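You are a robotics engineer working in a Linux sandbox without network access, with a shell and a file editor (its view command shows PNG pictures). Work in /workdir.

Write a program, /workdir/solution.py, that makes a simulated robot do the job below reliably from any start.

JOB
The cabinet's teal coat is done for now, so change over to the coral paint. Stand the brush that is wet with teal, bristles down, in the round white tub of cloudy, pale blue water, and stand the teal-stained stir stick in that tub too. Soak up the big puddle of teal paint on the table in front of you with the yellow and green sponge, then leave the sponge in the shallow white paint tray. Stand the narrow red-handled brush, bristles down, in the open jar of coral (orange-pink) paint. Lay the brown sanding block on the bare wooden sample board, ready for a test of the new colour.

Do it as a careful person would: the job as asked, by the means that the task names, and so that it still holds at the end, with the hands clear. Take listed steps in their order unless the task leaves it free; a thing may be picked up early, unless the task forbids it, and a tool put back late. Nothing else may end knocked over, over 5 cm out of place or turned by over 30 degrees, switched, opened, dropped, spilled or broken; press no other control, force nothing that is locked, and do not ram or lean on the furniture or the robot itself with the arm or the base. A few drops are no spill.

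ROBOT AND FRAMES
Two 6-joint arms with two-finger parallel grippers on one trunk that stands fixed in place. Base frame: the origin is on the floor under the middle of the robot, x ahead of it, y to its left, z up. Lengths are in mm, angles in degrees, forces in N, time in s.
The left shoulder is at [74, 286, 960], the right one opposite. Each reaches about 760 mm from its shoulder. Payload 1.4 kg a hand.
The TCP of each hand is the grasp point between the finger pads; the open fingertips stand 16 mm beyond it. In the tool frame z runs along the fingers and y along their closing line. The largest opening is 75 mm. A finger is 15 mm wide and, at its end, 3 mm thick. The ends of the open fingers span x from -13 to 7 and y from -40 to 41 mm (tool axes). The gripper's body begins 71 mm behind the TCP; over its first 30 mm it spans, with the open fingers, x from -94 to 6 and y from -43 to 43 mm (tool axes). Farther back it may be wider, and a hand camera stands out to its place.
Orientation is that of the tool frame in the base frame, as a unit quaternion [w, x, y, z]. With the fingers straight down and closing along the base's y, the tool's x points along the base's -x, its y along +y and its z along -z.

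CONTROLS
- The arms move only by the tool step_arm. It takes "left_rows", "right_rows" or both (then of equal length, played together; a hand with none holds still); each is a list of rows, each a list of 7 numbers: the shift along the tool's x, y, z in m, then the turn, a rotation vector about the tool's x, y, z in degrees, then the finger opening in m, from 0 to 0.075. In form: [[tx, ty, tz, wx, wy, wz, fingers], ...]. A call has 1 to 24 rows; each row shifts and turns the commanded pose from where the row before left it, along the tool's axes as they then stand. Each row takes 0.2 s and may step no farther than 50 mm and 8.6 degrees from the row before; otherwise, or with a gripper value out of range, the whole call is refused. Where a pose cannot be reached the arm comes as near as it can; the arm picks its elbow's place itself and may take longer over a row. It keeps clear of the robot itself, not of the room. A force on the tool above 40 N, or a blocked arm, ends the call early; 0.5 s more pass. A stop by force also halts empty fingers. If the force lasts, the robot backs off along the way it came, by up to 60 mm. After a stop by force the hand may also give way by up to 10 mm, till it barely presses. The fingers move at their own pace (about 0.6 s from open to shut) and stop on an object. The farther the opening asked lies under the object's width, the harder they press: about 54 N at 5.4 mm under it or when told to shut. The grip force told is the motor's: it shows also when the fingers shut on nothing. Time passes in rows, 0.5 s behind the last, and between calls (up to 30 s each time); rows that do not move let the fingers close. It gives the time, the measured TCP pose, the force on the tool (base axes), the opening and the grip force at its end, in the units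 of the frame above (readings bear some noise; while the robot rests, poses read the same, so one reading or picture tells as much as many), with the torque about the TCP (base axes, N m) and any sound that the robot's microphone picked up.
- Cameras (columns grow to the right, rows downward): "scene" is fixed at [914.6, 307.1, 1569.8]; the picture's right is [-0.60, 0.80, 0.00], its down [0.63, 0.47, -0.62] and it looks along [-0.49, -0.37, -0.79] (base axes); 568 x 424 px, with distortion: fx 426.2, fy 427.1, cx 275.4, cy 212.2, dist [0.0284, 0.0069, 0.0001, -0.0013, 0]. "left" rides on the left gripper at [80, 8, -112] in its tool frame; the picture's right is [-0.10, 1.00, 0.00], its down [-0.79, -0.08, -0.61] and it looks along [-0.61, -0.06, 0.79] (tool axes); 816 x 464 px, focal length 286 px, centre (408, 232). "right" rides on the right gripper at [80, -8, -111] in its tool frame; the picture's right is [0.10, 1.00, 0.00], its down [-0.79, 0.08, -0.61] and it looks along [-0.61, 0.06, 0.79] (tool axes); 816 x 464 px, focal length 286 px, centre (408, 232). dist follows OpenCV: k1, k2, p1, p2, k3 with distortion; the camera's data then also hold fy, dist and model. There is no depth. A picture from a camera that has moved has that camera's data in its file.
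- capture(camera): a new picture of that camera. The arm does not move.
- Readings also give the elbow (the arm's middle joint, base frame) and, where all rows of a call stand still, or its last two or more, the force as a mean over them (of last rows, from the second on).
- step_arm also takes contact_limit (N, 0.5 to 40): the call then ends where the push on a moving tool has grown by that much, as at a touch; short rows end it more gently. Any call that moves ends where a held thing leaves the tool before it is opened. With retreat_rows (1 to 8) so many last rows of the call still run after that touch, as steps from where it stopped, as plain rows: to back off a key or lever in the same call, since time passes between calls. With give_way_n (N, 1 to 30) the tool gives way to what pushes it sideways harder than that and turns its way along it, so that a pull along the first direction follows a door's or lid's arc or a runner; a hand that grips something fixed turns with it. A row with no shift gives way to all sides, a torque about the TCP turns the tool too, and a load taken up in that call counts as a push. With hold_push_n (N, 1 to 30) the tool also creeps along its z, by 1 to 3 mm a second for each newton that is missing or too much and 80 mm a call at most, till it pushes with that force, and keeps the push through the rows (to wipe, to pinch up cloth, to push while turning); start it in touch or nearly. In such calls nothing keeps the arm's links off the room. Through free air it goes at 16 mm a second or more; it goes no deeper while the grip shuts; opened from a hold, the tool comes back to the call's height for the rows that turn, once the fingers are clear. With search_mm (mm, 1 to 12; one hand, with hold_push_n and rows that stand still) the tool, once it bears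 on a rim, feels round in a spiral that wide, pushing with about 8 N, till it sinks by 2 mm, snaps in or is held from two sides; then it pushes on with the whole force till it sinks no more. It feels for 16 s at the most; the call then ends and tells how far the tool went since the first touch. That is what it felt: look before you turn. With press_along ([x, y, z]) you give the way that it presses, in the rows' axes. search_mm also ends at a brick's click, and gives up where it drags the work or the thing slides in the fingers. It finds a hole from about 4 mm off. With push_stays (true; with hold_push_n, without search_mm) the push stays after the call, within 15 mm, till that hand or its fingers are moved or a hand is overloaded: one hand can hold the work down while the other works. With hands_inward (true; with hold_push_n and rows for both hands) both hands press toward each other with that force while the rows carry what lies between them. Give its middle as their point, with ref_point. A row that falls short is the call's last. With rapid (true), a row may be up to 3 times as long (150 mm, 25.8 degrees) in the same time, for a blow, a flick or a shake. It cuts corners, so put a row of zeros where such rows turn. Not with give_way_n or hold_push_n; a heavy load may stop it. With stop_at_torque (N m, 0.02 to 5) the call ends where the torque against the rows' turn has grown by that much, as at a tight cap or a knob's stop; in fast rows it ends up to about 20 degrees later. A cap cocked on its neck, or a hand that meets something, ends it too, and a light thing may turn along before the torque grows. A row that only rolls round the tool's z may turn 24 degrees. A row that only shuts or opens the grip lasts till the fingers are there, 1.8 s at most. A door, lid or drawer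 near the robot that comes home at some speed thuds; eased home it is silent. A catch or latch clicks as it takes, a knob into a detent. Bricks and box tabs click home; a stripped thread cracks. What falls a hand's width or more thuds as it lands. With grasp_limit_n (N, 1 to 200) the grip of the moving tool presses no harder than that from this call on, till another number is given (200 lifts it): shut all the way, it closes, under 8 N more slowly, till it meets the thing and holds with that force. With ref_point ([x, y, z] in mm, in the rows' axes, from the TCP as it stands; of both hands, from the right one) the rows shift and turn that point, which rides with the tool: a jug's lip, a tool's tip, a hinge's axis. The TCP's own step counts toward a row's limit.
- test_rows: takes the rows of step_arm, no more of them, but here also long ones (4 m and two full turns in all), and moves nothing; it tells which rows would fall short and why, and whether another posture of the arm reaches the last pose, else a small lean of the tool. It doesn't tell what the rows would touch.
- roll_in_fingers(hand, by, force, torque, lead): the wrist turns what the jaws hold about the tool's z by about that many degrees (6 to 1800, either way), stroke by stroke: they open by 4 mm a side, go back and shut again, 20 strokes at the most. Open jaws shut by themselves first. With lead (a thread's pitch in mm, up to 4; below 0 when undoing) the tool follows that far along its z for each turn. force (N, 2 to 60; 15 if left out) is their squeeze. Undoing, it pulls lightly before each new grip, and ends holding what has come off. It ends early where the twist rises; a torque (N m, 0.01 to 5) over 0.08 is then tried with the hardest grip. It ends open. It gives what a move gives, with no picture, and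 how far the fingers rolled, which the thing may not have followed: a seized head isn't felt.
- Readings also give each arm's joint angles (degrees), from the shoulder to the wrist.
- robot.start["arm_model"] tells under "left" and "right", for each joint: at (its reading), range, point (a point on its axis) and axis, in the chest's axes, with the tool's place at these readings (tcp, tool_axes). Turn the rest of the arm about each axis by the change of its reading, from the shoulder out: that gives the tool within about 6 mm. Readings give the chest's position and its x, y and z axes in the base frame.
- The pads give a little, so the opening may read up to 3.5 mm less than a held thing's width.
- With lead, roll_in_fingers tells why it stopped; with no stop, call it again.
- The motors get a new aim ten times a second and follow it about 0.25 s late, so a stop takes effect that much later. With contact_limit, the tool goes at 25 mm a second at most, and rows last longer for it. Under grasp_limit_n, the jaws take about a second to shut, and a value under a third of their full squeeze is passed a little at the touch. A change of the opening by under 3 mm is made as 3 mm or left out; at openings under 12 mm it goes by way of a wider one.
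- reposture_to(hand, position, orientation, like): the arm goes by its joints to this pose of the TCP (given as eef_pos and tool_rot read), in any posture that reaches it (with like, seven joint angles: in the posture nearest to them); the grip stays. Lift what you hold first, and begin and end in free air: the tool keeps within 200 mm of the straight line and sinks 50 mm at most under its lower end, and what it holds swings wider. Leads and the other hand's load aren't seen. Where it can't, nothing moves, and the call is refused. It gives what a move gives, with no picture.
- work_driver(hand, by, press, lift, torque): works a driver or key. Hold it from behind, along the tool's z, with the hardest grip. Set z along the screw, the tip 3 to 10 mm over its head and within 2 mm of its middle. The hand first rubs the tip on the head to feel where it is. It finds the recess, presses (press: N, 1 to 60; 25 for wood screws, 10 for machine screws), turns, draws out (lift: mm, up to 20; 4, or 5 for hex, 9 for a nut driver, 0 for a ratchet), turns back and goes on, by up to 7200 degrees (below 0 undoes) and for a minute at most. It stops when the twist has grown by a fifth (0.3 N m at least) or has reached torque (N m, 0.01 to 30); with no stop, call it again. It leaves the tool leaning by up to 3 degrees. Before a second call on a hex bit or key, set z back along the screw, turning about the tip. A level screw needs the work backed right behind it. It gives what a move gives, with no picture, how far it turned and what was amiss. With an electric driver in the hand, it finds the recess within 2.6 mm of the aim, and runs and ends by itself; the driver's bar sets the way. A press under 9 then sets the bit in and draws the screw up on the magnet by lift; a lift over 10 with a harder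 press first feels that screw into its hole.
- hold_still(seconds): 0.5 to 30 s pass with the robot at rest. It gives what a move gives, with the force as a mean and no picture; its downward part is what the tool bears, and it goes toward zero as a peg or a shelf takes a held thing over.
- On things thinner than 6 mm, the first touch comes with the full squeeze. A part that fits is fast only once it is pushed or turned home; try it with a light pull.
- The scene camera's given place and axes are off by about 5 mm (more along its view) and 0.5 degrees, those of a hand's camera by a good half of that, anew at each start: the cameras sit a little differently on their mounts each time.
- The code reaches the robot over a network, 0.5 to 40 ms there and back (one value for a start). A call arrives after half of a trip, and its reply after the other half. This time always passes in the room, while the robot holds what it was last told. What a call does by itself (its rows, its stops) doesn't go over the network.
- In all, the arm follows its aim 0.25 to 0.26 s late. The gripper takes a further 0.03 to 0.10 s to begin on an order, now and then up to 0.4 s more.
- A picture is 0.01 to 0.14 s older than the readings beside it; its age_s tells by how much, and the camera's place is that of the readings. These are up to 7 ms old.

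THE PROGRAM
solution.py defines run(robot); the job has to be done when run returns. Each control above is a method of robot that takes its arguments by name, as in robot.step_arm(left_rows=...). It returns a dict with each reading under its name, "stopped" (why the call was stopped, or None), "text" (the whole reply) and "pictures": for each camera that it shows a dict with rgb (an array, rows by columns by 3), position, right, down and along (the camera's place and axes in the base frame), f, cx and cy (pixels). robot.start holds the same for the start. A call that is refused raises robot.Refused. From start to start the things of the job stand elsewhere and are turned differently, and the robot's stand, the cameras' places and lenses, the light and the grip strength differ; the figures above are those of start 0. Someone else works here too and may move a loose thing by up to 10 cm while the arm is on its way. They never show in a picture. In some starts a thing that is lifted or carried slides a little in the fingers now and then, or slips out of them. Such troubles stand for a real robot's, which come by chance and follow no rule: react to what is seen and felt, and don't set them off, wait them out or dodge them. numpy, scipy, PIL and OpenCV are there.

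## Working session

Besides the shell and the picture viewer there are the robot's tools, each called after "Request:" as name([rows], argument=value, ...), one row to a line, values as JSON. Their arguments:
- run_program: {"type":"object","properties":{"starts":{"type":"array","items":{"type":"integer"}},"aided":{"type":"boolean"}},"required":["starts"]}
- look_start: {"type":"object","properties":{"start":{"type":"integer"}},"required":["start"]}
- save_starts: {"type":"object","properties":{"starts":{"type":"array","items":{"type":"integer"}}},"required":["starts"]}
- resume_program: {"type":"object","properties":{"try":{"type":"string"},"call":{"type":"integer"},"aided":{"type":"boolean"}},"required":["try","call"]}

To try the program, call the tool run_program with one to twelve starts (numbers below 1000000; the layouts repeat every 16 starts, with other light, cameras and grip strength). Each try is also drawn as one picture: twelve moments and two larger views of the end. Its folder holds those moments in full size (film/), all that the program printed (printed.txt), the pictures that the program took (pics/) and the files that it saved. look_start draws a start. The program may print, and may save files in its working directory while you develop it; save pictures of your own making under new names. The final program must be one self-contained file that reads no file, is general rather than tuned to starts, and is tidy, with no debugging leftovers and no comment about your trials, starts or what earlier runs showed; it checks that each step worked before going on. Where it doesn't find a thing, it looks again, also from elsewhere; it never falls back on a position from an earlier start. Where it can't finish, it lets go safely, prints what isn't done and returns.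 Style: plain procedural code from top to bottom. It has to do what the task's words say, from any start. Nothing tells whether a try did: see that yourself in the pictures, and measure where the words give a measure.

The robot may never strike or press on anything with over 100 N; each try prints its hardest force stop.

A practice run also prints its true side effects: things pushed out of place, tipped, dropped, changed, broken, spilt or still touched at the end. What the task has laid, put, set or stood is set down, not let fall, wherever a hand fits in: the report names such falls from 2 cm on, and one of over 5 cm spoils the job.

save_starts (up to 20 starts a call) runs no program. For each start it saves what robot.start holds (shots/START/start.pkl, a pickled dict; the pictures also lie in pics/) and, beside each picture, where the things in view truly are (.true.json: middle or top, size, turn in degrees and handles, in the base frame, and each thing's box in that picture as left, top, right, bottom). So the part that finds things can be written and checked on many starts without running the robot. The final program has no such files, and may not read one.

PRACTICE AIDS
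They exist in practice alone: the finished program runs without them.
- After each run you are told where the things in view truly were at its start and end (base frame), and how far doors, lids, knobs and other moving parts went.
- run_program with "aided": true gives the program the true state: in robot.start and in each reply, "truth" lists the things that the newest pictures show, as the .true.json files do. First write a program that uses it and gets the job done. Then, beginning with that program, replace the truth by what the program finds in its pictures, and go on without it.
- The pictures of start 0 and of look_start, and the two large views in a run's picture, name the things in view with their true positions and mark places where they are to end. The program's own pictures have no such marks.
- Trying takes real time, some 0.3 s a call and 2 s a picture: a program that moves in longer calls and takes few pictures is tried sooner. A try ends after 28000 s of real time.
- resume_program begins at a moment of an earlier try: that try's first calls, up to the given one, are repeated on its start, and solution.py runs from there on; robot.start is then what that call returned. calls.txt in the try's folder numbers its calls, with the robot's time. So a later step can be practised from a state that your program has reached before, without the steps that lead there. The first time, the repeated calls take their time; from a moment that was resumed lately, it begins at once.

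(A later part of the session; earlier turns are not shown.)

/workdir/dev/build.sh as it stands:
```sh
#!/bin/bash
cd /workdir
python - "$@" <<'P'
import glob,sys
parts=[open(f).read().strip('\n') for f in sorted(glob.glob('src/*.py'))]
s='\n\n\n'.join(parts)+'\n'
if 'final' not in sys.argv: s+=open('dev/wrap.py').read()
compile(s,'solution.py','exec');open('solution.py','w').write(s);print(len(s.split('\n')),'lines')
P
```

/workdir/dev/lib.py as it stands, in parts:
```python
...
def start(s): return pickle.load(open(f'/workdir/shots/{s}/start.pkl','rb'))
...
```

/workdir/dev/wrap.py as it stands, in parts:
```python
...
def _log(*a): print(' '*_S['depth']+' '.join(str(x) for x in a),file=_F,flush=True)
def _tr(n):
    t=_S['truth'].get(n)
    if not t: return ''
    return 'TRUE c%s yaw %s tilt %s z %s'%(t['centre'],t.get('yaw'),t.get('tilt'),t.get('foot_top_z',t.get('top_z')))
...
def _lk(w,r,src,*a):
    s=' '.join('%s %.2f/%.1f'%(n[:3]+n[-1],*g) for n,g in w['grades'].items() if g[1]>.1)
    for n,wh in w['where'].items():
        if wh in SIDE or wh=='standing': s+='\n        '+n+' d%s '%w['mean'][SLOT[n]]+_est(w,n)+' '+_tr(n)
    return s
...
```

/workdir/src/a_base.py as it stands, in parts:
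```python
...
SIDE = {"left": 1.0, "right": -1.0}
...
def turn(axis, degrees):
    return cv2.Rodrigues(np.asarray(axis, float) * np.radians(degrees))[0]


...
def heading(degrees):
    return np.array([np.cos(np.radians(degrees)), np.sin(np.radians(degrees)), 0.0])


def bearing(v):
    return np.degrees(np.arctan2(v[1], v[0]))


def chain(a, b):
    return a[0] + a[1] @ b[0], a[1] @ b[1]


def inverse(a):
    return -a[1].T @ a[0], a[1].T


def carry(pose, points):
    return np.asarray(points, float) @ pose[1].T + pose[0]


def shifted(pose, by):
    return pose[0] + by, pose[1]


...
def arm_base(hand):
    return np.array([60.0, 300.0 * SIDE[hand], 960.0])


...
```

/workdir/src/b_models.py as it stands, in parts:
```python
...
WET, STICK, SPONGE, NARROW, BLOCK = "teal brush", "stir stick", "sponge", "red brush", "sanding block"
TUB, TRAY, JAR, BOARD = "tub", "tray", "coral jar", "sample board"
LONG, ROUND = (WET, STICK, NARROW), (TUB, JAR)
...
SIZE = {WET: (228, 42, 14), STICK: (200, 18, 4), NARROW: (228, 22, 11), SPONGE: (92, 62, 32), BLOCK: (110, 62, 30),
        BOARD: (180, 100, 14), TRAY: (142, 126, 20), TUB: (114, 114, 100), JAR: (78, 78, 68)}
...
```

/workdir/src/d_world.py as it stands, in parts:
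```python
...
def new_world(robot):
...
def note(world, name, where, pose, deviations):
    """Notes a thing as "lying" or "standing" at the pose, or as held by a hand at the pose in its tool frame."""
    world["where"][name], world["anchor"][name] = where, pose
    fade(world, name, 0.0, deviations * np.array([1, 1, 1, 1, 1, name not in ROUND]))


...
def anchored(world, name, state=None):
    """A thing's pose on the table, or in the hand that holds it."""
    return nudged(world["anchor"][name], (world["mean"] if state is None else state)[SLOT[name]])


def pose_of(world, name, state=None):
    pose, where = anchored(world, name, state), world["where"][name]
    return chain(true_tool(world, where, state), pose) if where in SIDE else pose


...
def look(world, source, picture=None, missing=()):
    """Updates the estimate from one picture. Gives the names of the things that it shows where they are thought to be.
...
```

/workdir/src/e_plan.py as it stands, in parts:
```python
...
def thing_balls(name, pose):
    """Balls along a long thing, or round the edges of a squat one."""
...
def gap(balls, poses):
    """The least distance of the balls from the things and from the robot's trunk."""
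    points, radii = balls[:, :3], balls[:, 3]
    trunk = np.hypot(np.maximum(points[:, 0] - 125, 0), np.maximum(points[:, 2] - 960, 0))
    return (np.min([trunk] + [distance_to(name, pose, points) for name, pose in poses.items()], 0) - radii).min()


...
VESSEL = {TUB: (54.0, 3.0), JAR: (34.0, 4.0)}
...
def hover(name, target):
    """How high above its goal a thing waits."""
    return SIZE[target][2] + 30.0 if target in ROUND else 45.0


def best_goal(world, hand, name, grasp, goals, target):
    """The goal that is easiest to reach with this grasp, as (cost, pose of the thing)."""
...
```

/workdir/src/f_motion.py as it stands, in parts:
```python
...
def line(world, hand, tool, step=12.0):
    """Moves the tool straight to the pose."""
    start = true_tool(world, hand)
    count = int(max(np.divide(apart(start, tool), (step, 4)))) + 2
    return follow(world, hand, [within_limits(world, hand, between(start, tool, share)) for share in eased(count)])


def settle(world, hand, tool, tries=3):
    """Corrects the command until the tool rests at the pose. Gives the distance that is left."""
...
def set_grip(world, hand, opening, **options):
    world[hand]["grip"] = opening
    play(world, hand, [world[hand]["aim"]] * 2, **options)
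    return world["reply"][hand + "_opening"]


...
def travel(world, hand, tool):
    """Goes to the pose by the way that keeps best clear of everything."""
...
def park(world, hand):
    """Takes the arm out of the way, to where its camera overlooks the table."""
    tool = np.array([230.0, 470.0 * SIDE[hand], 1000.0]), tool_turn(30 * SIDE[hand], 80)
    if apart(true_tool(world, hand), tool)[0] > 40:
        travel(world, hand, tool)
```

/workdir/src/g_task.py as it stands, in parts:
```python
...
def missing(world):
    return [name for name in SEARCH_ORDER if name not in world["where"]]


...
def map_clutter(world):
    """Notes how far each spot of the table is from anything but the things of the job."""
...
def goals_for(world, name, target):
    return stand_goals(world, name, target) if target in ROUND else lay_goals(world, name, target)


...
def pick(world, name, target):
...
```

```bash
cd /workdir; cat > dev/hist.py <<'E'
import pickle,sys
st,calls=pickle.load(open(f'/workdir/runs/{sys.argv[1]}/log.pkl','rb'))
last=None;t=0
for i,(k,kw,r) in enumerate(calls,1):
    t=r.get('time',t)
    for th in r.get('truth') or []:
        if th['name']==sys.argv[2]:
            cur={k:v for k,v in th.items() if k not in('name','size','box')}
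            if cur!=last and int(sys.argv[3])<=i<=int(sys.argv[4]): print(i,t,k,cur)
            last=cur
E
python dev/hist.py 007_start3 'wet paint brush' 29 170; python dev/hist.py 007_start3 'used stir stick' 55 170;python dev/hist.py 007_start3 'narrow paint brush' 129 170; grep -v "^        " runs/007_start3/log.txt | sed -n '/t124 take/,/t180 locate/p' | cut -c1-230
python - <<'E'
import pickle,cv2,numpy as np
st,calls=pickle.load(open('/workdir/runs/007_start3/log.pkl','rb'))
print(calls[29][2]['text']);print([t['name'] for t in st['truth']])
ims=[cv2.imread(f'/workdir/runs/007_start3/pics/{n}_scene.png') for n in ('004','026','044','076','100','108','116','189')]
cv2.imwrite('/workdir/dev/v.png',np.vstack([np.hstack([cv2.resize(i[170:290,170:290],None,fx=3,fy=3,interpolation=cv2.INTER_CUBIC) for i in ims[k:k+4]]) for k in (0,4)]))
E
```

```text
29 52.5 step_arm {'centre': [676.0, -97.0, 847.0], 'yaw': 151.0, 'tilt': 73, 'foot_top_z': [734.0, 959.0]}
30 54.1 step_arm {'centre': [677.0, -97.0, 836.0], 'yaw': 151.0, 'tilt': 73, 'foot_top_z': [723.0, 949.0]}
31 55.2 step_arm {'centre': [686.0, -91.0, 819.0], 'yaw': 161.0, 'tilt': 44, 'foot_top_z': [734.0, 904.0]}
52 92.0 step_arm {'centre': [686.0, -90.0, 816.0], 'yaw': 156.0, 'tilt': 52, 'foot_top_z': [722.0, 910.0]}
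53 92.7 step_arm {'centre': [690.0, -92.0, 823.0], 'yaw': 167.0, 'tilt': 59, 'foot_top_z': [722.0, 925.0]}
54 93.4 step_arm {'centre': [685.0, -65.0, 815.0], 'yaw': -162.0, 'tilt': 51, 'foot_top_z': [722.0, 909.0]}
55 94.2 step_arm {'centre': [682.0, -58.0, 815.0], 'yaw': -159.0, 'tilt': 50, 'foot_top_z': [722.0, 908.0]}
56 95.9 step_arm {'centre': [685.0, -58.0, 820.0], 'yaw': -166.0, 'tilt': 54, 'foot_top_z': [722.0, 918.0]}
57 97.0 step_arm {'centre': [685.0, -61.0, 818.0], 'yaw': -157.0, 'tilt': 45, 'foot_top_z': [732.0, 904.0]}
55 94.2 step_arm {'centre': [651.0, -41.0, 841.0], 'yaw': -111.0, 'tilt': 62, 'foot_top_z': [753.0, 929.0]}
56 95.9 step_arm {'centre': [648.0, -44.0, 817.0], 'yaw': -113.0, 'tilt': 60, 'foot_top_z': [730.0, 903.0]}
57 97.0 step_arm {'centre': [655.0, -43.0, 813.0], 'yaw': -116.0, 'tilt': 38, 'foot_top_z': [751.0, 876.0]}
129 211.7 step_arm {'centre': [701.0, 71.0, 841.0], 'yaw': 151.0, 'tilt': 68, 'foot_top_z': [733.0, 948.0]}
130 213.2 step_arm {'centre': [702.0, 71.0, 831.0], 'yaw': 150.0, 'tilt': 68, 'foot_top_z': [723.0, 939.0]}
131 214.4 step_arm {'centre': [709.0, 66.0, 814.0], 'yaw': 147.0, 'tilt': 44, 'foot_top_z': [731.0, 897.0]}
 #74 t124 take right sponge -> True grasp [ 0.  -0.  20.8] [ 6.2  0.  -7.9]
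#74 t124 pick sponge tray -> right
 #75 t124 look scene teah 0.70/0.5 spoe 0.84/0.5 sank 1.00/0.8 samd 1.00/0.9 redh 0.98/1.0 tubb 0.63/0.9 corr 0.92/1.0 tray 1.00/1.0 stik 0.00/0.5
 #76 t129 travel right to [ 460.5 -111.3  786.5] err [-2.9 -0.7 -2.1] 0.5deg F[-3.7 -1.3  3.3] op 51.2/5N EST right c[ 458.  -110.4  778.9] yaw 60 tilt 1 TRUE c[455.0, -113.0, 780.0] yaw None tilt None z 798.0
 #77 t131 line right 6 to [ 460.5 -111.3  741.5] err [-2.5 -0.8 -0.8] 0.5deg F[-2.2 -0.2  1.2] op 51.5/5N EST right c[ 458.5 -110.5  735.2] yaw 60 tilt 0 TRUE c[455.0, -113.0, 737.0] yaw None tilt None z 754.0
 #79 t135 line right to [ 460.5 -111.3  786.5] err [-0.  -0.2 -0.5] 0.3deg F[ 0.9  0.9 -2.2] op 51.2/5N EST right c[ 460.9 -109.9  780.5] yaw 60 tilt 0 TRUE c[457.0, -112.0, 781.0] yaw None tilt None z 799.0
 #80 t136 travel right to [ 420.5 -211.3  871.5] err [-1.6 -0.3 -1.7] 0.4deg F[ 4.2  0.5 -1.2] op 51.2/5N EST right c[ 419.3 -209.9  864.3] yaw 60 tilt 0 TRUE c[415.0, -212.0, 865.0] yaw None tilt None z 883.0
 #81 t136 look scene teah 0.71/0.5 spoe 0.72/0.3 sank 1.00/0.8 samd 1.00/0.9 redh 0.98/1.0 tubb 0.62/0.9 corr 0.89/1.0 tray 1.00/1.0 stik 0.00/0.5
 #82 t136 look right teah 0.02/0.5 spoe 0.70/0.4 sank 0.92/0.1 redh 0.90/0.9 tubb 0.60/0.6 tray 0.98/0.8
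 #83 t140 travel right to [ 460.5 -111.3  786.5] err [ 0.8  0.8 -0.1] 0.3deg F[-4.4 -2.2  1.2] op 51.2/4N EST right c[ 461.7 -108.9  781.3] yaw 60 tilt 0 TRUE c[460.0, -112.0, 782.0] yaw None tilt None z 801.0
 #84 t142 line right 6 to [ 460.5 -111.3  736.5] err [-0.6 -1.1  1.8] 0.3deg F[-2.1 -0.4  4.8] op 51.5/5N EST right c[ 460.3 -110.8  733.2] yaw 60 tilt 0 TRUE c[458.0, -112.0, 736.0] yaw None tilt None z 753.0
 #86 t146 line right to [ 460.5 -111.3  786.5] err [ 0.2  0.6 -1.4] 0.4deg F[ 0.6  0.1 -3.1] op 51.2/5N EST right c[ 461.1 -109.1  780. ] yaw 60 tilt 0 TRUE c[459.0, -112.0, 780.0] yaw None tilt None z 799.0
 #87 t148 travel right to [ 420.5 -211.3  871.5] err [-0.7 -0.6 -0.8] 0.4deg F[ 6.1  1.3 -1.2] op 51.2/5N EST right c[ 420.1 -210.4  865.7] yaw 60 tilt 0 TRUE c[417.0, -211.0, 866.0] yaw None tilt None z 884.0
 #88 t148 look scene teah 0.73/0.5 spoe 0.79/0.3 sank 1.00/0.8 samd 1.00/0.9 redh 0.98/1.0 tubb 0.62/0.9 corr 0.89/1.0 tray 1.00/1.0 stik 0.00/0.5
 #89 t148 look right teah 0.02/0.5 spoe 0.69/0.4 sank 1.00/0.2 redh 0.90/0.9 tubb 0.65/0.6 tray 0.96/0.8
 #90 t151 travel right to [ 460.5 -111.3  786.5] err [2.7 1.4 0.8] 0.4deg F[ 3.6  1.2 -0.8] op 51.2/5N EST right c[ 463.5 -108.4  782.4] yaw 60 tilt 1 TRUE c[463.0, -111.0, 783.0] yaw None tilt None z 801.0
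 #91 t154 line right 6 to [ 460.5 -111.3  731.5] err [ 0.  -0.3  5. ] 0.3deg F[-3.3 -2.   6.3] op 51.5/6N EST right c[ 460.8 -110.1  731.6] yaw 60 tilt 1 TRUE c[459.0, -113.0, 736.0] yaw None tilt None z 752.0
 #93 t157 line right to [ 460.5 -111.3  786.5] err [ 0.9  0.7 -0.8] 0.2deg F[ 1.7 -0.1 -3.6] op 51.2/5N EST right c[ 461.6 -109.1  780.7] yaw 60 tilt 1 TRUE c[460.0, -113.0, 781.0] yaw None tilt None z 799.0
 #94 t159 travel right to [ 420.5 -211.3  871.5] err [-2.2  0.2 -1.8] 0.7deg F[ 6.2  1.3 -0.8] op 51.2/5N EST right c[ 418.5 -209.6  864.7] yaw 60 tilt 0 TRUE c[416.0, -211.0, 865.0] yaw None tilt None z 884.0
 #95 t159 look scene teah 0.73/0.5 spoe 0.68/0.3 sank 1.00/0.8 samd 1.00/0.9 redh 0.98/1.0 tubb 0.61/0.9 corr 0.89/1.0 tray 1.00/1.0 stik 0.00/0.5
 #96 t159 look right teah 0.01/0.5 spoe 0.76/0.4 sank 0.92/0.1 redh 0.91/0.9 tubb 0.65/0.6 tray 0.99/0.8
 #97 t162 travel right to [ 460.5 -111.3  786.5] err [ 0.5  0.1 -1.1] 0.2deg F[-4.1 -1.8  1.8] op 51.2/5N EST right c[ 461.1 -109.9  780.5] yaw 60 tilt 1 TRUE c[461.0, -112.0, 782.0] yaw None tilt None z 800.0
#97 t162 soak right -> None
 #98 t168 travel right to [ 671.5 -240.1  788.9] err [-0.1  0.5  0.3] 0.3deg F[-2.   0.3  0.6] op 51.2/4N EST right c[ 672.6 -239.1  784.3] yaw 0 tilt 0 TRUE c[669.0, -239.0, 787.0] yaw None tilt None z 805.0
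 #99 t168 look scene teah 0.67/0.5 spoe 0.69/0.4 sank 1.00/0.9 samd 1.00/1.0 redh 0.98/1.0 tubb 0.61/0.9 corr 0.89/1.0 tray 1.00/0.8 stik 0.00/0.5
 #100 t168 look right teah 0.15/0.4 spoe 0.40/0.7 tubb 0.47/0.4 tray 0.96/0.6
 #101 t170 line right to [ 671.3 -240.1  759.1] err [-0.6 -0.  -0.1] 0.3deg F[2.  1.2 0.9] op 51.2/5N EST right c[ 672.  -239.6  753.9] yaw -0 tilt 0 TRUE c[669.0, -240.0, 755.0] yaw None tilt None z 774.0
 #101 t170 settle right to [ 671.3 -240.1  759.1] err [-0.6 -0.  -0.1] 0.3deg F[2.  1.2 0.9] op 51.2/5N EST right c[ 672.  -239.6  753.9] yaw -0 tilt 0 TRUE c[669.0, -240.0, 755.0] yaw None tilt None z 774.0
 #102 t171 line right 5 to [ 671.3 -240.1  741.1] err [0.1 0.6 1.7] 0.3deg F[-1.3 -1.1  1.2] op 51.5/4N EST right c[ 672.8 -238.9  737.7] yaw 0 tilt 0 TRUE c[670.0, -239.0, 741.0] yaw None tilt None z 758.0
 #103 t172 set_grip right 75.0 -> 75.0 0N
 #104 t174 line right to [ 671.3 -240.1  794.1] err [-1.2  0.7 -5.6] 0.6deg F[ 3.5  0.5 -2.6] op 75.0/0N 
 #105 t180 travel right to [ 230. -470. 1000.] err [-0.3  0.3 -1.3] 0.1deg F[ 3.1 -1.6  1.1] op 75.0/0N 
 #106 t180 look scene teah 0.67/0.5 spoe 0.77/1.0 sank 1.00/0.8 samd 1.00/0.9 redh 0.98/1.0 tubb 0.62/0.9 corr 0.89/1.0 tray 0.58/1.0 stik 0.02/0.5
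#106 t180 put right sponge tray -> True EST laid c[ 674.  -238.8  739. ] yaw -1 tilt 0 TRUE c[671.0, -239.0, 740.0] yaw None tilt None z 756.0
  #107 t180 look scene teah 0.67/0.5 spoe 0.78/1.0 sank 1.00/0.8 samd 1.00/0.9 redh 0.98/1.0 tubb 0.63/0.9 corr 0.92/1.0 tray 0.60/1.0 stik 0.00/0.5
 #107 t180 locate red brush -> True
time: 54.1
left_eef_pos: [230.3, 466.3, 996.3]
left_tool_rot: [0.087, -0.265, 0.96, 0.008]
left_ft_force: [0.6, 0.9, 0.0]
left_moment: [-0.03, 0.08, 0.03]
left_opening: 75.0
left_finger_force: 0.0
left_joint angles: [-44.6, -6.5, 0.0, 106.1, 71.2, 86.0, -13.5]
left_elbow: [53.2, 293.0, 1222.0]
right_eef_pos: [683.7, -105.3, 882.4]
right_tool_rot: [0.494, 0.074, 0.864, 0.065]
right_ft_force: [-0.7, 0.1, 2.9]
right_moment: [-0.04, 0.12, 0.01]
right_opening: 23.2
right_finger_force: 56.3
right_joint angles: [19.7, 52.8, 0.0, 68.9, -0.3, 104.7, 21.2]
right_elbow: [277.2, -222.0, 1120.0]
right joints allow a turn about the tool's z of: [90.0, -140.0]
chest position: [-0.1, 0.1, 960.0]
chest axes: [[1.0, 0.0, 0.0], [0.0, 1.0, 0.0], [0.0, 0.0, 1.0]]
['wet paint brush', 'brush water tub', 'used stir stick', 'wax sponge', 'white paint tray', 'sanding block', 'bare sample board', 'narrow paint brush', 'coral paint jar']
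```

View /workdir/dev/v.png

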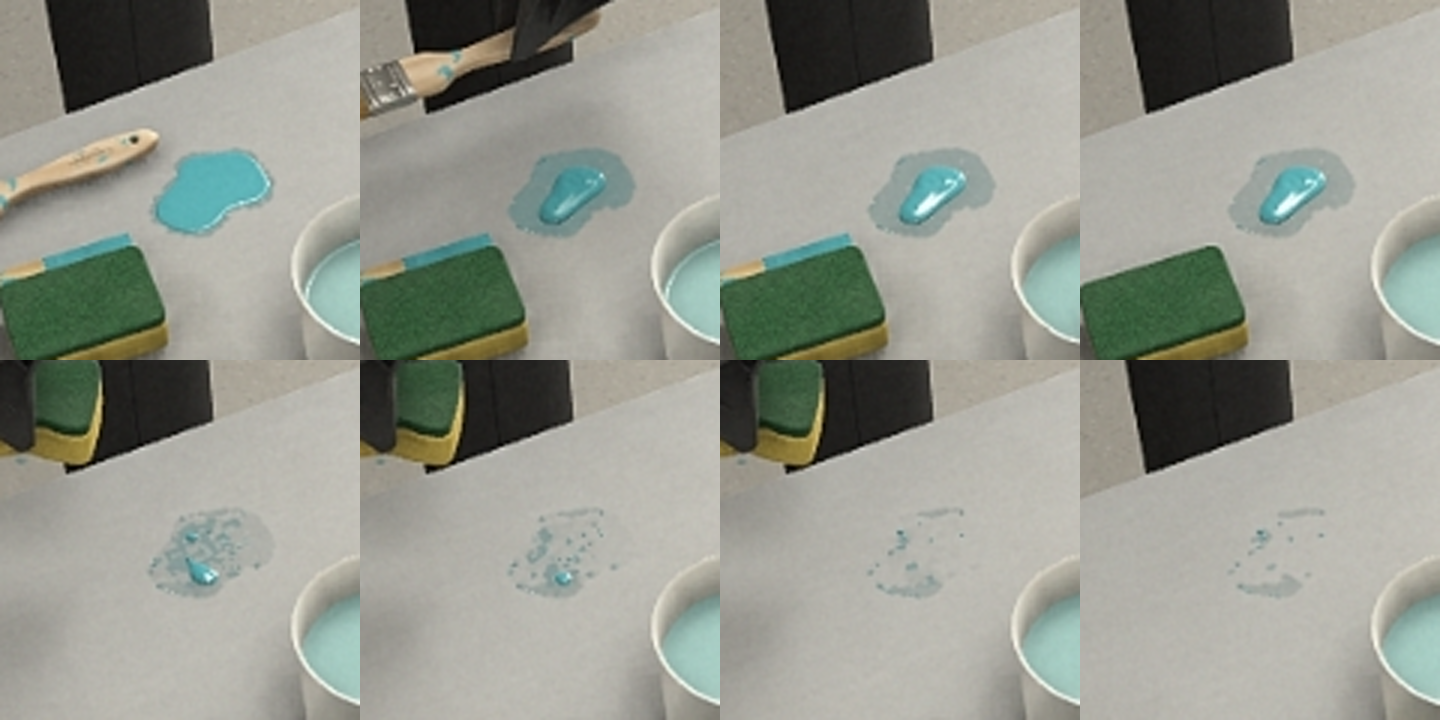

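```bash
cd /workdir; cp -r src dev/src_v1; cat > dev/exp_lean.py <<'E'

_LEAN={}
def stand_goals(world, name, vessel):
    (radius, floor), middle = VESSEL[vessel], pose_of(world, vessel)[0]
    length, width, height = SIZE[name]
    found = []
    for toward, spin in itertools.product(range(0, 360, 15), (0,180) if _LEAN[name]<25 else range(0,360,30)):
        across, along = np.abs(turn(Z,spin)[:2,:2])@[width/2*0.85,height/2]
        lean = _LEAN[name]
        R = turn(Z, toward) @ turn(Y, 90 + lean) @ turn(X, spin)
        out = np.sqrt(radius**2-across**2) - along/np.cos(np.radians(lean)) - (SIZE[vessel][2]-floor-along*np.sin(np.radians(lean)))*np.tan(np.radians(lean)) - 2
        tip = middle + out*heading(toward) + (floor + along * np.sin(np.radians(lean))) * Z
        pose=(tip - R @ [length / 2, 0, height / 2], R)
        cost=0.6 * abs(np.sin(np.radians(spin)))
        if name==WET: cost+=1.5*abs(np.cos(np.radians(toward-bearing(middle-arm_base('right'))-130))-1)*0.5
        if name==STICK: cost+=5*np.exp(-gap(thing_balls(name,pose),{WET:pose_of(world,WET)})/8)
        found.append((cost, pose))
    return found
def release_opening(name): return 60.0
def put(world, hand, name, target):
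    grasp = inverse(anchored(world, name))
    goal = best_goal(world, hand, name, grasp, goals_for(world, name, target), target)[1]
    relative = chain(inverse(pose_of(world, target)), goal)
    tip=carry(goal,[SIZE[name][0]/2,0,5]);inward=(pose_of(world,target)[0]-tip)*[1,1,0]
    inward=inward*(0.4 if _LEAN[name]<25 else 1)
    travel(world, hand, shifted(chain(goal, grasp), hover(name, target) * Z+inward))
    look(world, "scene")
    goal = chain(pose_of(world, target), relative)
    tool = chain(goal, inverse(anchored(world, name)))
    line(world, hand, shifted(tool, 35 * Z+inward))
    line(world, hand, shifted(tool, 10 * Z))
    settle(world, hand, shifted(tool, 10 * Z))
    line(world, hand, shifted(tool, -3 * Z), 5)
    _log('GOAL',name,'lean',_LEAN[name],'tub est',pose_of(world,target)[0],_tr(target))
    set_grip(world, hand, release_opening(name))
    _log('RELEASED',_tr(name))
    note(world, name, "standing", goal, np.array([5.0, 8, 8, 15, 8, 8]))
    line(world, hand, shifted(tool, -60 * tool[1][:, 2]))
    _log('BACK',_tr(name))
    park(world, hand)
    look(world, "scene")
    return True
def run(robot):
    k=int(abs(robot.start['left_eef_pos'][0])*10)%3
    _LEAN.update({WET:(9,13,17)[k],STICK:(13,17,9)[k],NARROW:(9,13,36)[int(abs(robot.start['left_eef_pos'][1])*10)%3]})
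    world = new_world(robot)
    look(world, "scene", robot.start["pictures"]["scene"], missing(world))
    map_clutter(world)
    for hand in SIDE:
        look(world, hand, robot.start["pictures"][hand], missing(world))
    for hand in SIDE:
        park(world, hand)
    for name, target in ((WET, TUB), (STICK, TUB), (NARROW, JAR)):
        hand = pick(world, name, target)
        if hand:
            put(world, hand, name, target)
    robot.hold_still(seconds=20);robot.capture(camera='scene')
    for n in LONG: _log('FINAL',n,_LEAN[n],_tr(n))
E
sed -i "s/if wh in SIDE or wh=='standing'/if wh in SIDE/" dev/wrap.py
cp dev/exp_lean.py src/z_exp.py; dev/build.sh; rm src/z_exp.py
```

```text
1267 lines
```

Request:
run_program(starts=[0,1,2,4,5,6,8,9,11,12,13,14], aided=true)

```text
start 0: the program ran to its end; ended at 155 s after 84 calls; force stops 0; side effects: none; picture: runs/008_start0/film.png
truly, at the start (base frame, mm): wet paint brush middle [330.0, -281.0, 727.0], turned -84.0 degrees; brush water tub middle [549.0, -131.0, 770.0], turned 1.0 degrees; used stir stick middle [430.0, -330.0, 722.0], turned -90.0 degrees; wax sponge middle [512.0, -274.0, 736.0]; white paint tray middle [620.0, -290.0, 730.0], turned -90.0 degrees; sanding block middle [427.0, 129.0, 735.0], turned 79.0 degrees; bare sample board middle [669.0, 210.0, 727.0], turned -68.0 degrees; narrow paint brush middle [357.0, 166.0, 725.0], turned -89.0 degrees; coral paint jar middle [406.0, -32.0, 754.0], turned -94.0 degrees
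truly, at the end (base frame, mm): wet paint brush middle [564.0, -93.0, 816.0], turned -111.0 degrees; brush water tub middle [549.0, -131.0, 770.0], turned 1.0 degrees; used stir stick middle [525.0, -177.0, 824.0], turned 49.0 degrees; wax sponge middle [512.0, -274.0, 736.0]; white paint tray middle [620.0, -290.0, 730.0], turned -90.0 degrees; sanding block middle [427.0, 129.0, 735.0], turned 79.0 degrees; bare sample board middle [669.0, 210.0, 727.0], turned -68.0 degrees; narrow paint brush middle [432.0, -50.0, 812.0], turned 147.0 degrees; coral paint jar middle [391.0, -22.0, 754.0], turned -102.0 degrees
truly, parts that move: hair dryer switch slides from 0 (shut) to 26 (open) mm: -0 at the start, -0 to -0 on the way, -0 at the end

start 1: the program ran to its end; ended at 269 s after 148 calls; force stops 0; side effects: wax sponge on the floor; wax sponge was dropped, not set down; picture: runs/008_start1/film.png
truly, at the start (base frame, mm): wet paint brush middle [400.0, -238.0, 727.0], turned -90.0 degrees; brush water tub middle [653.0, -48.0, 770.0], turned 176.0 degrees; used stir stick middle [480.0, -280.0, 722.0], turned -90.0 degrees; wax sponge middle [540.0, -230.0, 736.0]; white paint tray middle [668.0, -255.0, 730.0], turned 89.0 degrees; sanding block middle [499.0, 249.0, 735.0], turned -90.0 degrees; bare sample board middle [676.0, 150.0, 727.0], turned 178.0 degrees; narrow paint brush middle [428.0, 311.0, 725.0], turned -97.0 degrees; coral paint jar middle [495.0, 65.0, 754.0], turned -30.0 degrees
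truly, at the end (base frame, mm): wet paint brush middle [649.0, -15.0, 830.0], turned -44.0 degrees; brush water tub middle [690.0, -54.0, 770.0], turned -173.0 degrees; used stir stick middle [518.0, -143.0, 722.0], turned 177.0 degrees; wax sponge middle [260.0, -442.0, 16.0]; white paint tray middle [668.0, -256.0, 730.0], turned 89.0 degrees; sanding block middle [499.0, 249.0, 735.0], turned -90.0 degrees; bare sample board middle [676.0, 150.0, 727.0], turned 178.0 degrees; narrow paint brush middle [518.0, 47.0, 838.0], turned 123.0 degrees; coral paint jar middle [495.0, 65.0, 754.0], turned -30.0 degrees; coral paint jar lid middle [450.0, 750.0, 727.0], turned -90.0 degrees
truly, parts that move: hair dryer switch slides from 0 (shut) to 26 (open) mm: -0 at the start, -0 to -0 on the way, -0 at the end

start 2: the program ran to its end; ended at 169 s after 93 calls; force stops 0; side effects: none; picture: runs/008_start2/film.png
truly, at the start (base frame, mm): wet paint brush middle [450.0, -238.0, 727.0], turned -90.0 degrees; brush water tub middle [680.0, -22.0, 770.0], turned 70.0 degrees; used stir stick middle [511.0, -337.0, 722.0], turned 81.0 degrees; wax sponge middle [594.0, -224.0, 736.0]; white paint tray middle [731.0, -267.0, 730.0], turned -86.0 degrees; sanding block middle [559.0, 344.0, 735.0], turned -102.0 degrees; bare sample board middle [770.0, 189.0, 727.0], turned 108.0 degrees; narrow paint brush middle [509.0, 155.0, 725.0], turned 174.0 degrees; coral paint jar middle [515.0, 24.0, 754.0], turned -129.0 degrees
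truly, at the end (base frame, mm): wet paint brush middle [637.0, 9.0, 829.0], turned -41.0 degrees; brush water tub middle [679.0, -27.0, 770.0], turned 62.0 degrees; used stir stick middle [594.0, -59.0, 722.0], turned 90.0 degrees; wax sponge middle [594.0, -224.0, 736.0]; white paint tray middle [731.0, -267.0, 730.0], turned -86.0 degrees; sanding block middle [559.0, 344.0, 735.0], turned -102.0 degrees; bare sample board middle [770.0, 189.0, 727.0], turned 108.0 degrees; narrow paint brush middle [557.0, -68.0, 765.0], turned 103.0 degrees; coral paint jar middle [515.0, 24.0, 754.0], turned -129.0 degrees
truly, parts that move: hair dryer switch slides from 0 (shut) to 26 (open) mm: -0 at the start, -0 to -0 on the way, -0 at the end

start 4: the program ran to its end; ended at 159 s after 81 calls; force stops 0; side effects: none; picture: runs/008_start4/film.png
truly, at the start (base frame, mm): wet paint brush middle [400.0, -188.0, 727.0], turned -90.0 degrees; brush water tub middle [688.0, 48.0, 770.0], turned -134.0 degrees; used stir stick middle [480.0, -230.0, 722.0], turned -90.0 degrees; wax sponge middle [536.0, -188.0, 736.0]; white paint tray middle [678.0, -175.0, 730.0], turned 90.0 degrees; sanding block middle [517.0, 263.0, 735.0], turned -94.0 degrees; bare sample board middle [690.0, 315.0, 727.0], turned -24.0 degrees; narrow paint brush middle [416.0, 209.0, 725.0], turned -93.0 degrees; coral paint jar middle [535.0, 92.0, 754.0], turned 78.0 degrees
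truly, at the end (base frame, mm): wet paint brush middle [663.0, 13.0, 818.0], turned 55.0 degrees; brush water tub middle [688.0, 48.0, 770.0], turned -134.0 degrees; used stir stick middle [692.0, 10.0, 816.0], turned 85.0 degrees; wax sponge middle [544.0, -206.0, 736.0]; white paint tray middle [678.0, -175.0, 730.0], turned 90.0 degrees; sanding block middle [517.0, 263.0, 735.0], turned -94.0 degrees; bare sample board middle [690.0, 315.0, 727.0], turned -24.0 degrees; narrow paint brush middle [574.0, 58.0, 814.0], turned 139.0 degrees; coral paint jar middle [535.0, 92.0, 754.0], turned 78.0 degrees

start 5: the program ran to its end; ended at 153 s after 84 calls; force stops 0; side effects: none; picture: runs/008_start5/film.png
truly, at the start (base frame, mm): wet paint brush middle [450.0, -238.0, 727.0], turned -90.0 degrees; brush water tub middle [660.0, -100.0, 770.0], turned -90.0 degrees; used stir stick middle [521.0, -309.0, 722.0], turned -104.0 degrees; wax sponge middle [611.0, -307.0, 736.0]; white paint tray middle [734.0, -263.0, 730.0], turned 94.0 degrees; sanding block middle [547.0, 149.0, 735.0], turned 0.0 degrees; bare sample board middle [760.0, 204.0, 727.0], turned 0.0 degrees; narrow paint brush middle [419.0, 173.0, 725.0], turned -105.0 degrees; coral paint jar middle [669.0, 24.0, 754.0], turned -177.0 degrees
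truly, at the end (base frame, mm): wet paint brush middle [619.0, -92.0, 817.0], turned -11.0 degrees; brush water tub middle [660.0, -100.0, 770.0], turned -90.0 degrees; used stir stick middle [687.0, -67.0, 808.0], turned -168.0 degrees; wax sponge middle [611.0, -307.0, 736.0]; white paint tray middle [734.0, -263.0, 730.0], turned 94.0 degrees; sanding block middle [547.0, 149.0, 735.0], turned 0.0 degrees; bare sample board middle [760.0, 204.0, 727.0], turned 0.0 degrees; narrow paint brush middle [692.0, 67.0, 814.0], turned -113.0 degrees; coral paint jar middle [669.0, 24.0, 754.0], turned -177.0 degrees
truly, parts that move: hair dryer switch slides from 0 (shut) to 26 (open) mm: -0 at the start, -0 to -0 on the way, -0 at the end

start 6: the program ran to its end; ended at 158 s after 83 calls; force stops 0; side effects: none; picture: runs/008_start6/film.png
truly, at the start (base frame, mm): wet paint brush middle [397.0, -176.0, 727.0], turned -87.0 degrees; brush water tub middle [685.0, -37.0, 770.0], turned -102.0 degrees; used stir stick middle [456.0, -331.0, 722.0], turned -85.0 degrees; wax sponge middle [538.0, -199.0, 736.0]; white paint tray middle [670.0, -190.0, 730.0], turned -90.0 degrees; sanding block middle [489.0, 298.0, 735.0], turned -65.0 degrees; bare sample board middle [670.0, 324.0, 727.0], turned 38.0 degrees; narrow paint brush middle [411.0, 349.0, 725.0], turned -89.0 degrees; coral paint jar middle [486.0, 84.0, 754.0], turned 160.0 degrees
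truly, at the end (base frame, mm): wet paint brush middle [642.0, -30.0, 819.0], turned -10.0 degrees; brush water tub middle [684.0, -39.0, 770.0], turned -103.0 degrees; used stir stick middle [667.0, -81.0, 811.0], turned 76.0 degrees; wax sponge middle [538.0, -199.0, 736.0]; white paint tray middle [670.0, -190.0, 730.0], turned -90.0 degrees; sanding block middle [489.0, 298.0, 735.0], turned -65.0 degrees; bare sample board middle [670.0, 324.0, 727.0], turned 38.0 degrees; narrow paint brush middle [540.0, 81.0, 814.0], turned 177.0 degrees; coral paint jar middle [486.0, 84.0, 754.0], turned 160.0 degrees
truly, parts that move: hair dryer switch slides from 0 (shut) to 26 (open) mm: -0 at the start, -0 to -0 on the way, -0 at the end

start 8: the program ran to its end; ended at 161 s after 88 calls; force stops 1, the hardest at 40 N; side effects: none; picture: runs/008_start8/film.png
truly, at the start (base frame, mm): wet paint brush middle [389.0, -289.0, 727.0], turned 88.0 degrees; brush water tub middle [631.0, -75.0, 770.0], turned 86.0 degrees; used stir stick middle [480.0, -280.0, 722.0], turned -90.0 degrees; wax sponge middle [544.0, -258.0, 736.0]; white paint tray middle [670.0, -240.0, 730.0], turned -90.0 degrees; sanding block middle [507.0, 271.0, 735.0], turned 157.0 degrees; bare sample board middle [703.0, 177.0, 727.0], turned -170.0 degrees; narrow paint brush middle [410.0, 246.0, 725.0], turned -93.0 degrees; coral paint jar middle [446.0, 50.0, 754.0], turned -43.0 degrees
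truly, at the end (base frame, mm): wet paint brush middle [588.0, -61.0, 819.0], turned -22.0 degrees; brush water tub middle [628.0, -77.0, 770.0], turned 84.0 degrees; used stir stick middle [611.0, -120.0, 811.0], turned 85.0 degrees; wax sponge middle [550.0, -260.0, 736.0]; white paint tray middle [670.0, -240.0, 730.0], turned -90.0 degrees; sanding block middle [509.0, 270.0, 735.0], turned 157.0 degrees; bare sample board middle [703.0, 177.0, 727.0], turned -170.0 degrees; narrow paint brush middle [489.0, 27.0, 810.0], turned 152.0 degrees; coral paint jar middle [446.0, 50.0, 754.0], turned -43.0 degrees; coral paint jar lid middle [450.0, 750.0, 727.0], turned -90.0 degrees
truly, parts that move: hair dryer switch slides from 0 (shut) to 26 (open) mm: -0 at the start, -0 to -0 on the way, -0 at the end

start 9: the program ran to its end; ended at 164 s after 88 calls; force stops 0; side effects: none; picture: runs/008_start9/film.png
truly, at the start (base frame, mm): wet paint brush middle [383.0, -190.0, 727.0], turned -83.0 degrees; brush water tub middle [610.0, -50.0, 770.0], turned -90.0 degrees; used stir stick middle [483.0, -248.0, 722.0], turned -91.0 degrees; wax sponge middle [546.0, -266.0, 736.0]; white paint tray middle [675.0, -216.0, 730.0], turned -87.0 degrees; sanding block middle [494.0, 265.0, 735.0], turned 128.0 degrees; bare sample board middle [683.0, 261.0, 727.0], turned 11.0 degrees; narrow paint brush middle [398.0, 221.0, 725.0], turned -90.0 degrees; coral paint jar middle [619.0, 83.0, 754.0], turned 142.0 degrees
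truly, at the end (base frame, mm): wet paint brush middle [572.0, -37.0, 816.0], turned -25.0 degrees; brush water tub middle [610.0, -50.0, 770.0], turned -90.0 degrees; used stir stick middle [648.0, -33.0, 806.0], turned 168.0 degrees; wax sponge middle [546.0, -266.0, 736.0]; white paint tray middle [675.0, -216.0, 730.0], turned -87.0 degrees; sanding block middle [494.0, 265.0, 735.0], turned 128.0 degrees; bare sample board middle [683.0, 261.0, 727.0], turned 11.0 degrees; narrow paint brush middle [671.0, -13.0, 730.0], turned 150.0 degrees; coral paint jar middle [619.0, 83.0, 754.0], turned 143.0 degrees

start 11: the program ran to its end; ended at 151 s after 80 calls; force stops 0; side effects: none; picture: runs/008_start11/film.png
truly, at the start (base frame, mm): wet paint brush middle [350.0, -288.0, 727.0], turned -90.0 degrees; brush water tub middle [605.0, -147.0, 770.0], turned -174.0 degrees; used stir stick middle [416.0, -323.0, 722.0], turned 95.0 degrees; wax sponge middle [502.0, -300.0, 736.0]; white paint tray middle [620.0, -290.0, 730.0], turned -90.0 degrees; sanding block middle [463.0, 172.0, 735.0], turned -99.0 degrees; bare sample board middle [624.0, 238.0, 727.0], turned 44.0 degrees; narrow paint brush middle [337.0, 71.0, 725.0], turned 115.0 degrees; coral paint jar middle [498.0, -22.0, 754.0], turned 167.0 degrees
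truly, at the end (base frame, mm): wet paint brush middle [565.0, -139.0, 816.0], turned -14.0 degrees; brush water tub middle [605.0, -147.0, 770.0], turned -174.0 degrees; used stir stick middle [649.0, -120.0, 823.0], turned -152.0 degrees; wax sponge middle [502.0, -300.0, 736.0]; white paint tray middle [620.0, -290.0, 730.0], turned -90.0 degrees; sanding block middle [463.0, 172.0, 735.0], turned -99.0 degrees; bare sample board middle [624.0, 238.0, 727.0], turned 44.0 degrees; narrow paint brush middle [550.0, -18.0, 812.0], turned -176.0 degrees; coral paint jar middle [498.0, -22.0, 754.0], turned 167.0 degrees; coral paint jar lid middle [400.0, 700.0, 727.0], turned -90.0 degrees
truly, parts that move: hair dryer switch slides from 0 (shut) to 26 (open) mm: -0 at the start, -0 to -0 on the way, -0 at the end

start 12: the program ran to its end; ended at 164 s after 90 calls; force stops 0; side effects: none; picture: runs/008_start12/film.png
truly, at the start (base frame, mm): wet paint brush middle [350.0, -238.0, 727.0], turned -90.0 degrees; brush water tub middle [630.0, -107.0, 770.0], turned -86.0 degrees; used stir stick middle [417.0, -319.0, 722.0], turned -76.0 degrees; wax sponge middle [510.0, -260.0, 736.0]; white paint tray middle [628.0, -248.0, 730.0], turned -2.0 degrees; sanding block middle [448.0, 232.0, 735.0], turned 76.0 degrees; bare sample board middle [642.0, 214.0, 727.0], turned 53.0 degrees; narrow paint brush middle [327.0, 134.0, 725.0], turned -105.0 degrees; coral paint jar middle [454.0, 55.0, 754.0], turned -124.0 degrees
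truly, at the end (base frame, mm): wet paint brush middle [590.0, -112.0, 815.0], turned 11.0 degrees; brush water tub middle [630.0, -107.0, 770.0], turned -86.0 degrees; used stir stick middle [612.0, -133.0, 808.0], turned 41.0 degrees; wax sponge middle [510.0, -260.0, 736.0]; white paint tray middle [628.0, -248.0, 730.0], turned -2.0 degrees; sanding block middle [448.0, 232.0, 735.0], turned 76.0 degrees; bare sample board middle [642.0, 214.0, 727.0], turned 53.0 degrees; narrow paint brush middle [507.0, 49.0, 815.0], turned 173.0 degrees; coral paint jar middle [454.0, 55.0, 754.0], turned -124.0 degrees; coral paint jar lid middle [400.0, 750.0, 727.0], turned -90.0 degrees
truly, parts that move: hair dryer switch slides from 0 (shut) to 26 (open) mm: -0 at the start, -0 to -0 on the way, -0 at the end

start 13: the program ran to its end; ended at 235 s after 112 calls; force stops 0; side effects: none; picture: runs/008_start13/film.png
truly, at the start (base frame, mm): wet paint brush middle [401.0, -243.0, 727.0], turned -95.0 degrees; brush water tub middle [675.0, -20.0, 770.0], turned -130.0 degrees; used stir stick middle [480.0, -280.0, 722.0], turned -90.0 degrees; wax sponge middle [529.0, -268.0, 736.0]; white paint tray middle [658.0, -257.0, 730.0], turned -106.0 degrees; sanding block middle [468.0, 142.0, 735.0], turned -59.0 degrees; bare sample board middle [684.0, 239.0, 727.0], turned 10.0 degrees; narrow paint brush middle [431.0, 337.0, 725.0], turned -91.0 degrees; coral paint jar middle [487.0, 14.0, 754.0], turned 79.0 degrees
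truly, at the end (base frame, mm): wet paint brush middle [669.0, -62.0, 821.0], turned 83.0 degrees; brush water tub middle [672.0, -18.0, 770.0], turned -130.0 degrees; used stir stick middle [442.0, -355.0, 722.0], turned -144.0 degrees; wax sponge middle [553.0, -278.0, 747.0]; white paint tray middle [658.0, -257.0, 730.0], turned -105.0 degrees; sanding block middle [468.0, 142.0, 735.0], turned -59.0 degrees; bare sample board middle [684.0, 239.0, 727.0], turned 10.0 degrees; narrow paint brush middle [531.0, -9.0, 811.0], turned 152.0 degrees; coral paint jar middle [487.0, 14.0, 754.0], turned 79.0 degrees
truly, parts that move: hair dryer switch slides from 0 (shut) to 26 (open) mm: -0 at the start, -0 to -0 on the way, -0 at the end

start 14: the program ran to its end; ended at 203 s after 111 calls; force stops 1, the hardest at 40 N; side effects: none; picture: runs/008_start14/film.png
truly, at the start (base frame, mm): wet paint brush middle [418.0, -225.0, 727.0], turned -107.0 degrees; brush water tub middle [721.0, -40.0, 770.0], turned 73.0 degrees; used stir stick middle [501.0, -328.0, 722.0], turned -92.0 degrees; wax sponge middle [560.0, -260.0, 736.0]; white paint tray middle [670.0, -240.0, 730.0], turned -90.0 degrees; sanding block middle [507.0, 221.0, 735.0], turned -84.0 degrees; bare sample board middle [708.0, 262.0, 727.0], turned -140.0 degrees; narrow paint brush middle [411.0, 214.0, 725.0], turned 105.0 degrees; coral paint jar middle [585.0, -54.0, 754.0], turned -109.0 degrees
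truly, at the end (base frame, mm): wet paint brush middle [696.0, -70.0, 814.0], turned 49.0 degrees; brush water tub middle [721.0, -40.0, 770.0], turned 73.0 degrees; used stir stick middle [680.0, -17.0, 814.0], turned -31.0 degrees; wax sponge middle [530.0, -277.0, 736.0]; white paint tray middle [670.0, -240.0, 730.0], turned -90.0 degrees; sanding block middle [507.0, 221.0, 735.0], turned -84.0 degrees; bare sample board middle [708.0, 262.0, 727.0], turned -140.0 degrees; narrow paint brush middle [607.0, -79.0, 822.0], turned 135.0 degrees; coral paint jar middle [585.0, -54.0, 754.0], turned -109.0 degrees; coral paint jar lid middle [450.0, 750.0, 727.0], turned -90.0 degrees
truly, parts that move: hair dryer switch slides from 0 (shut) to 26 (open) mm: -0 at the start, -0 to -0 on the way, -0 at the end
```

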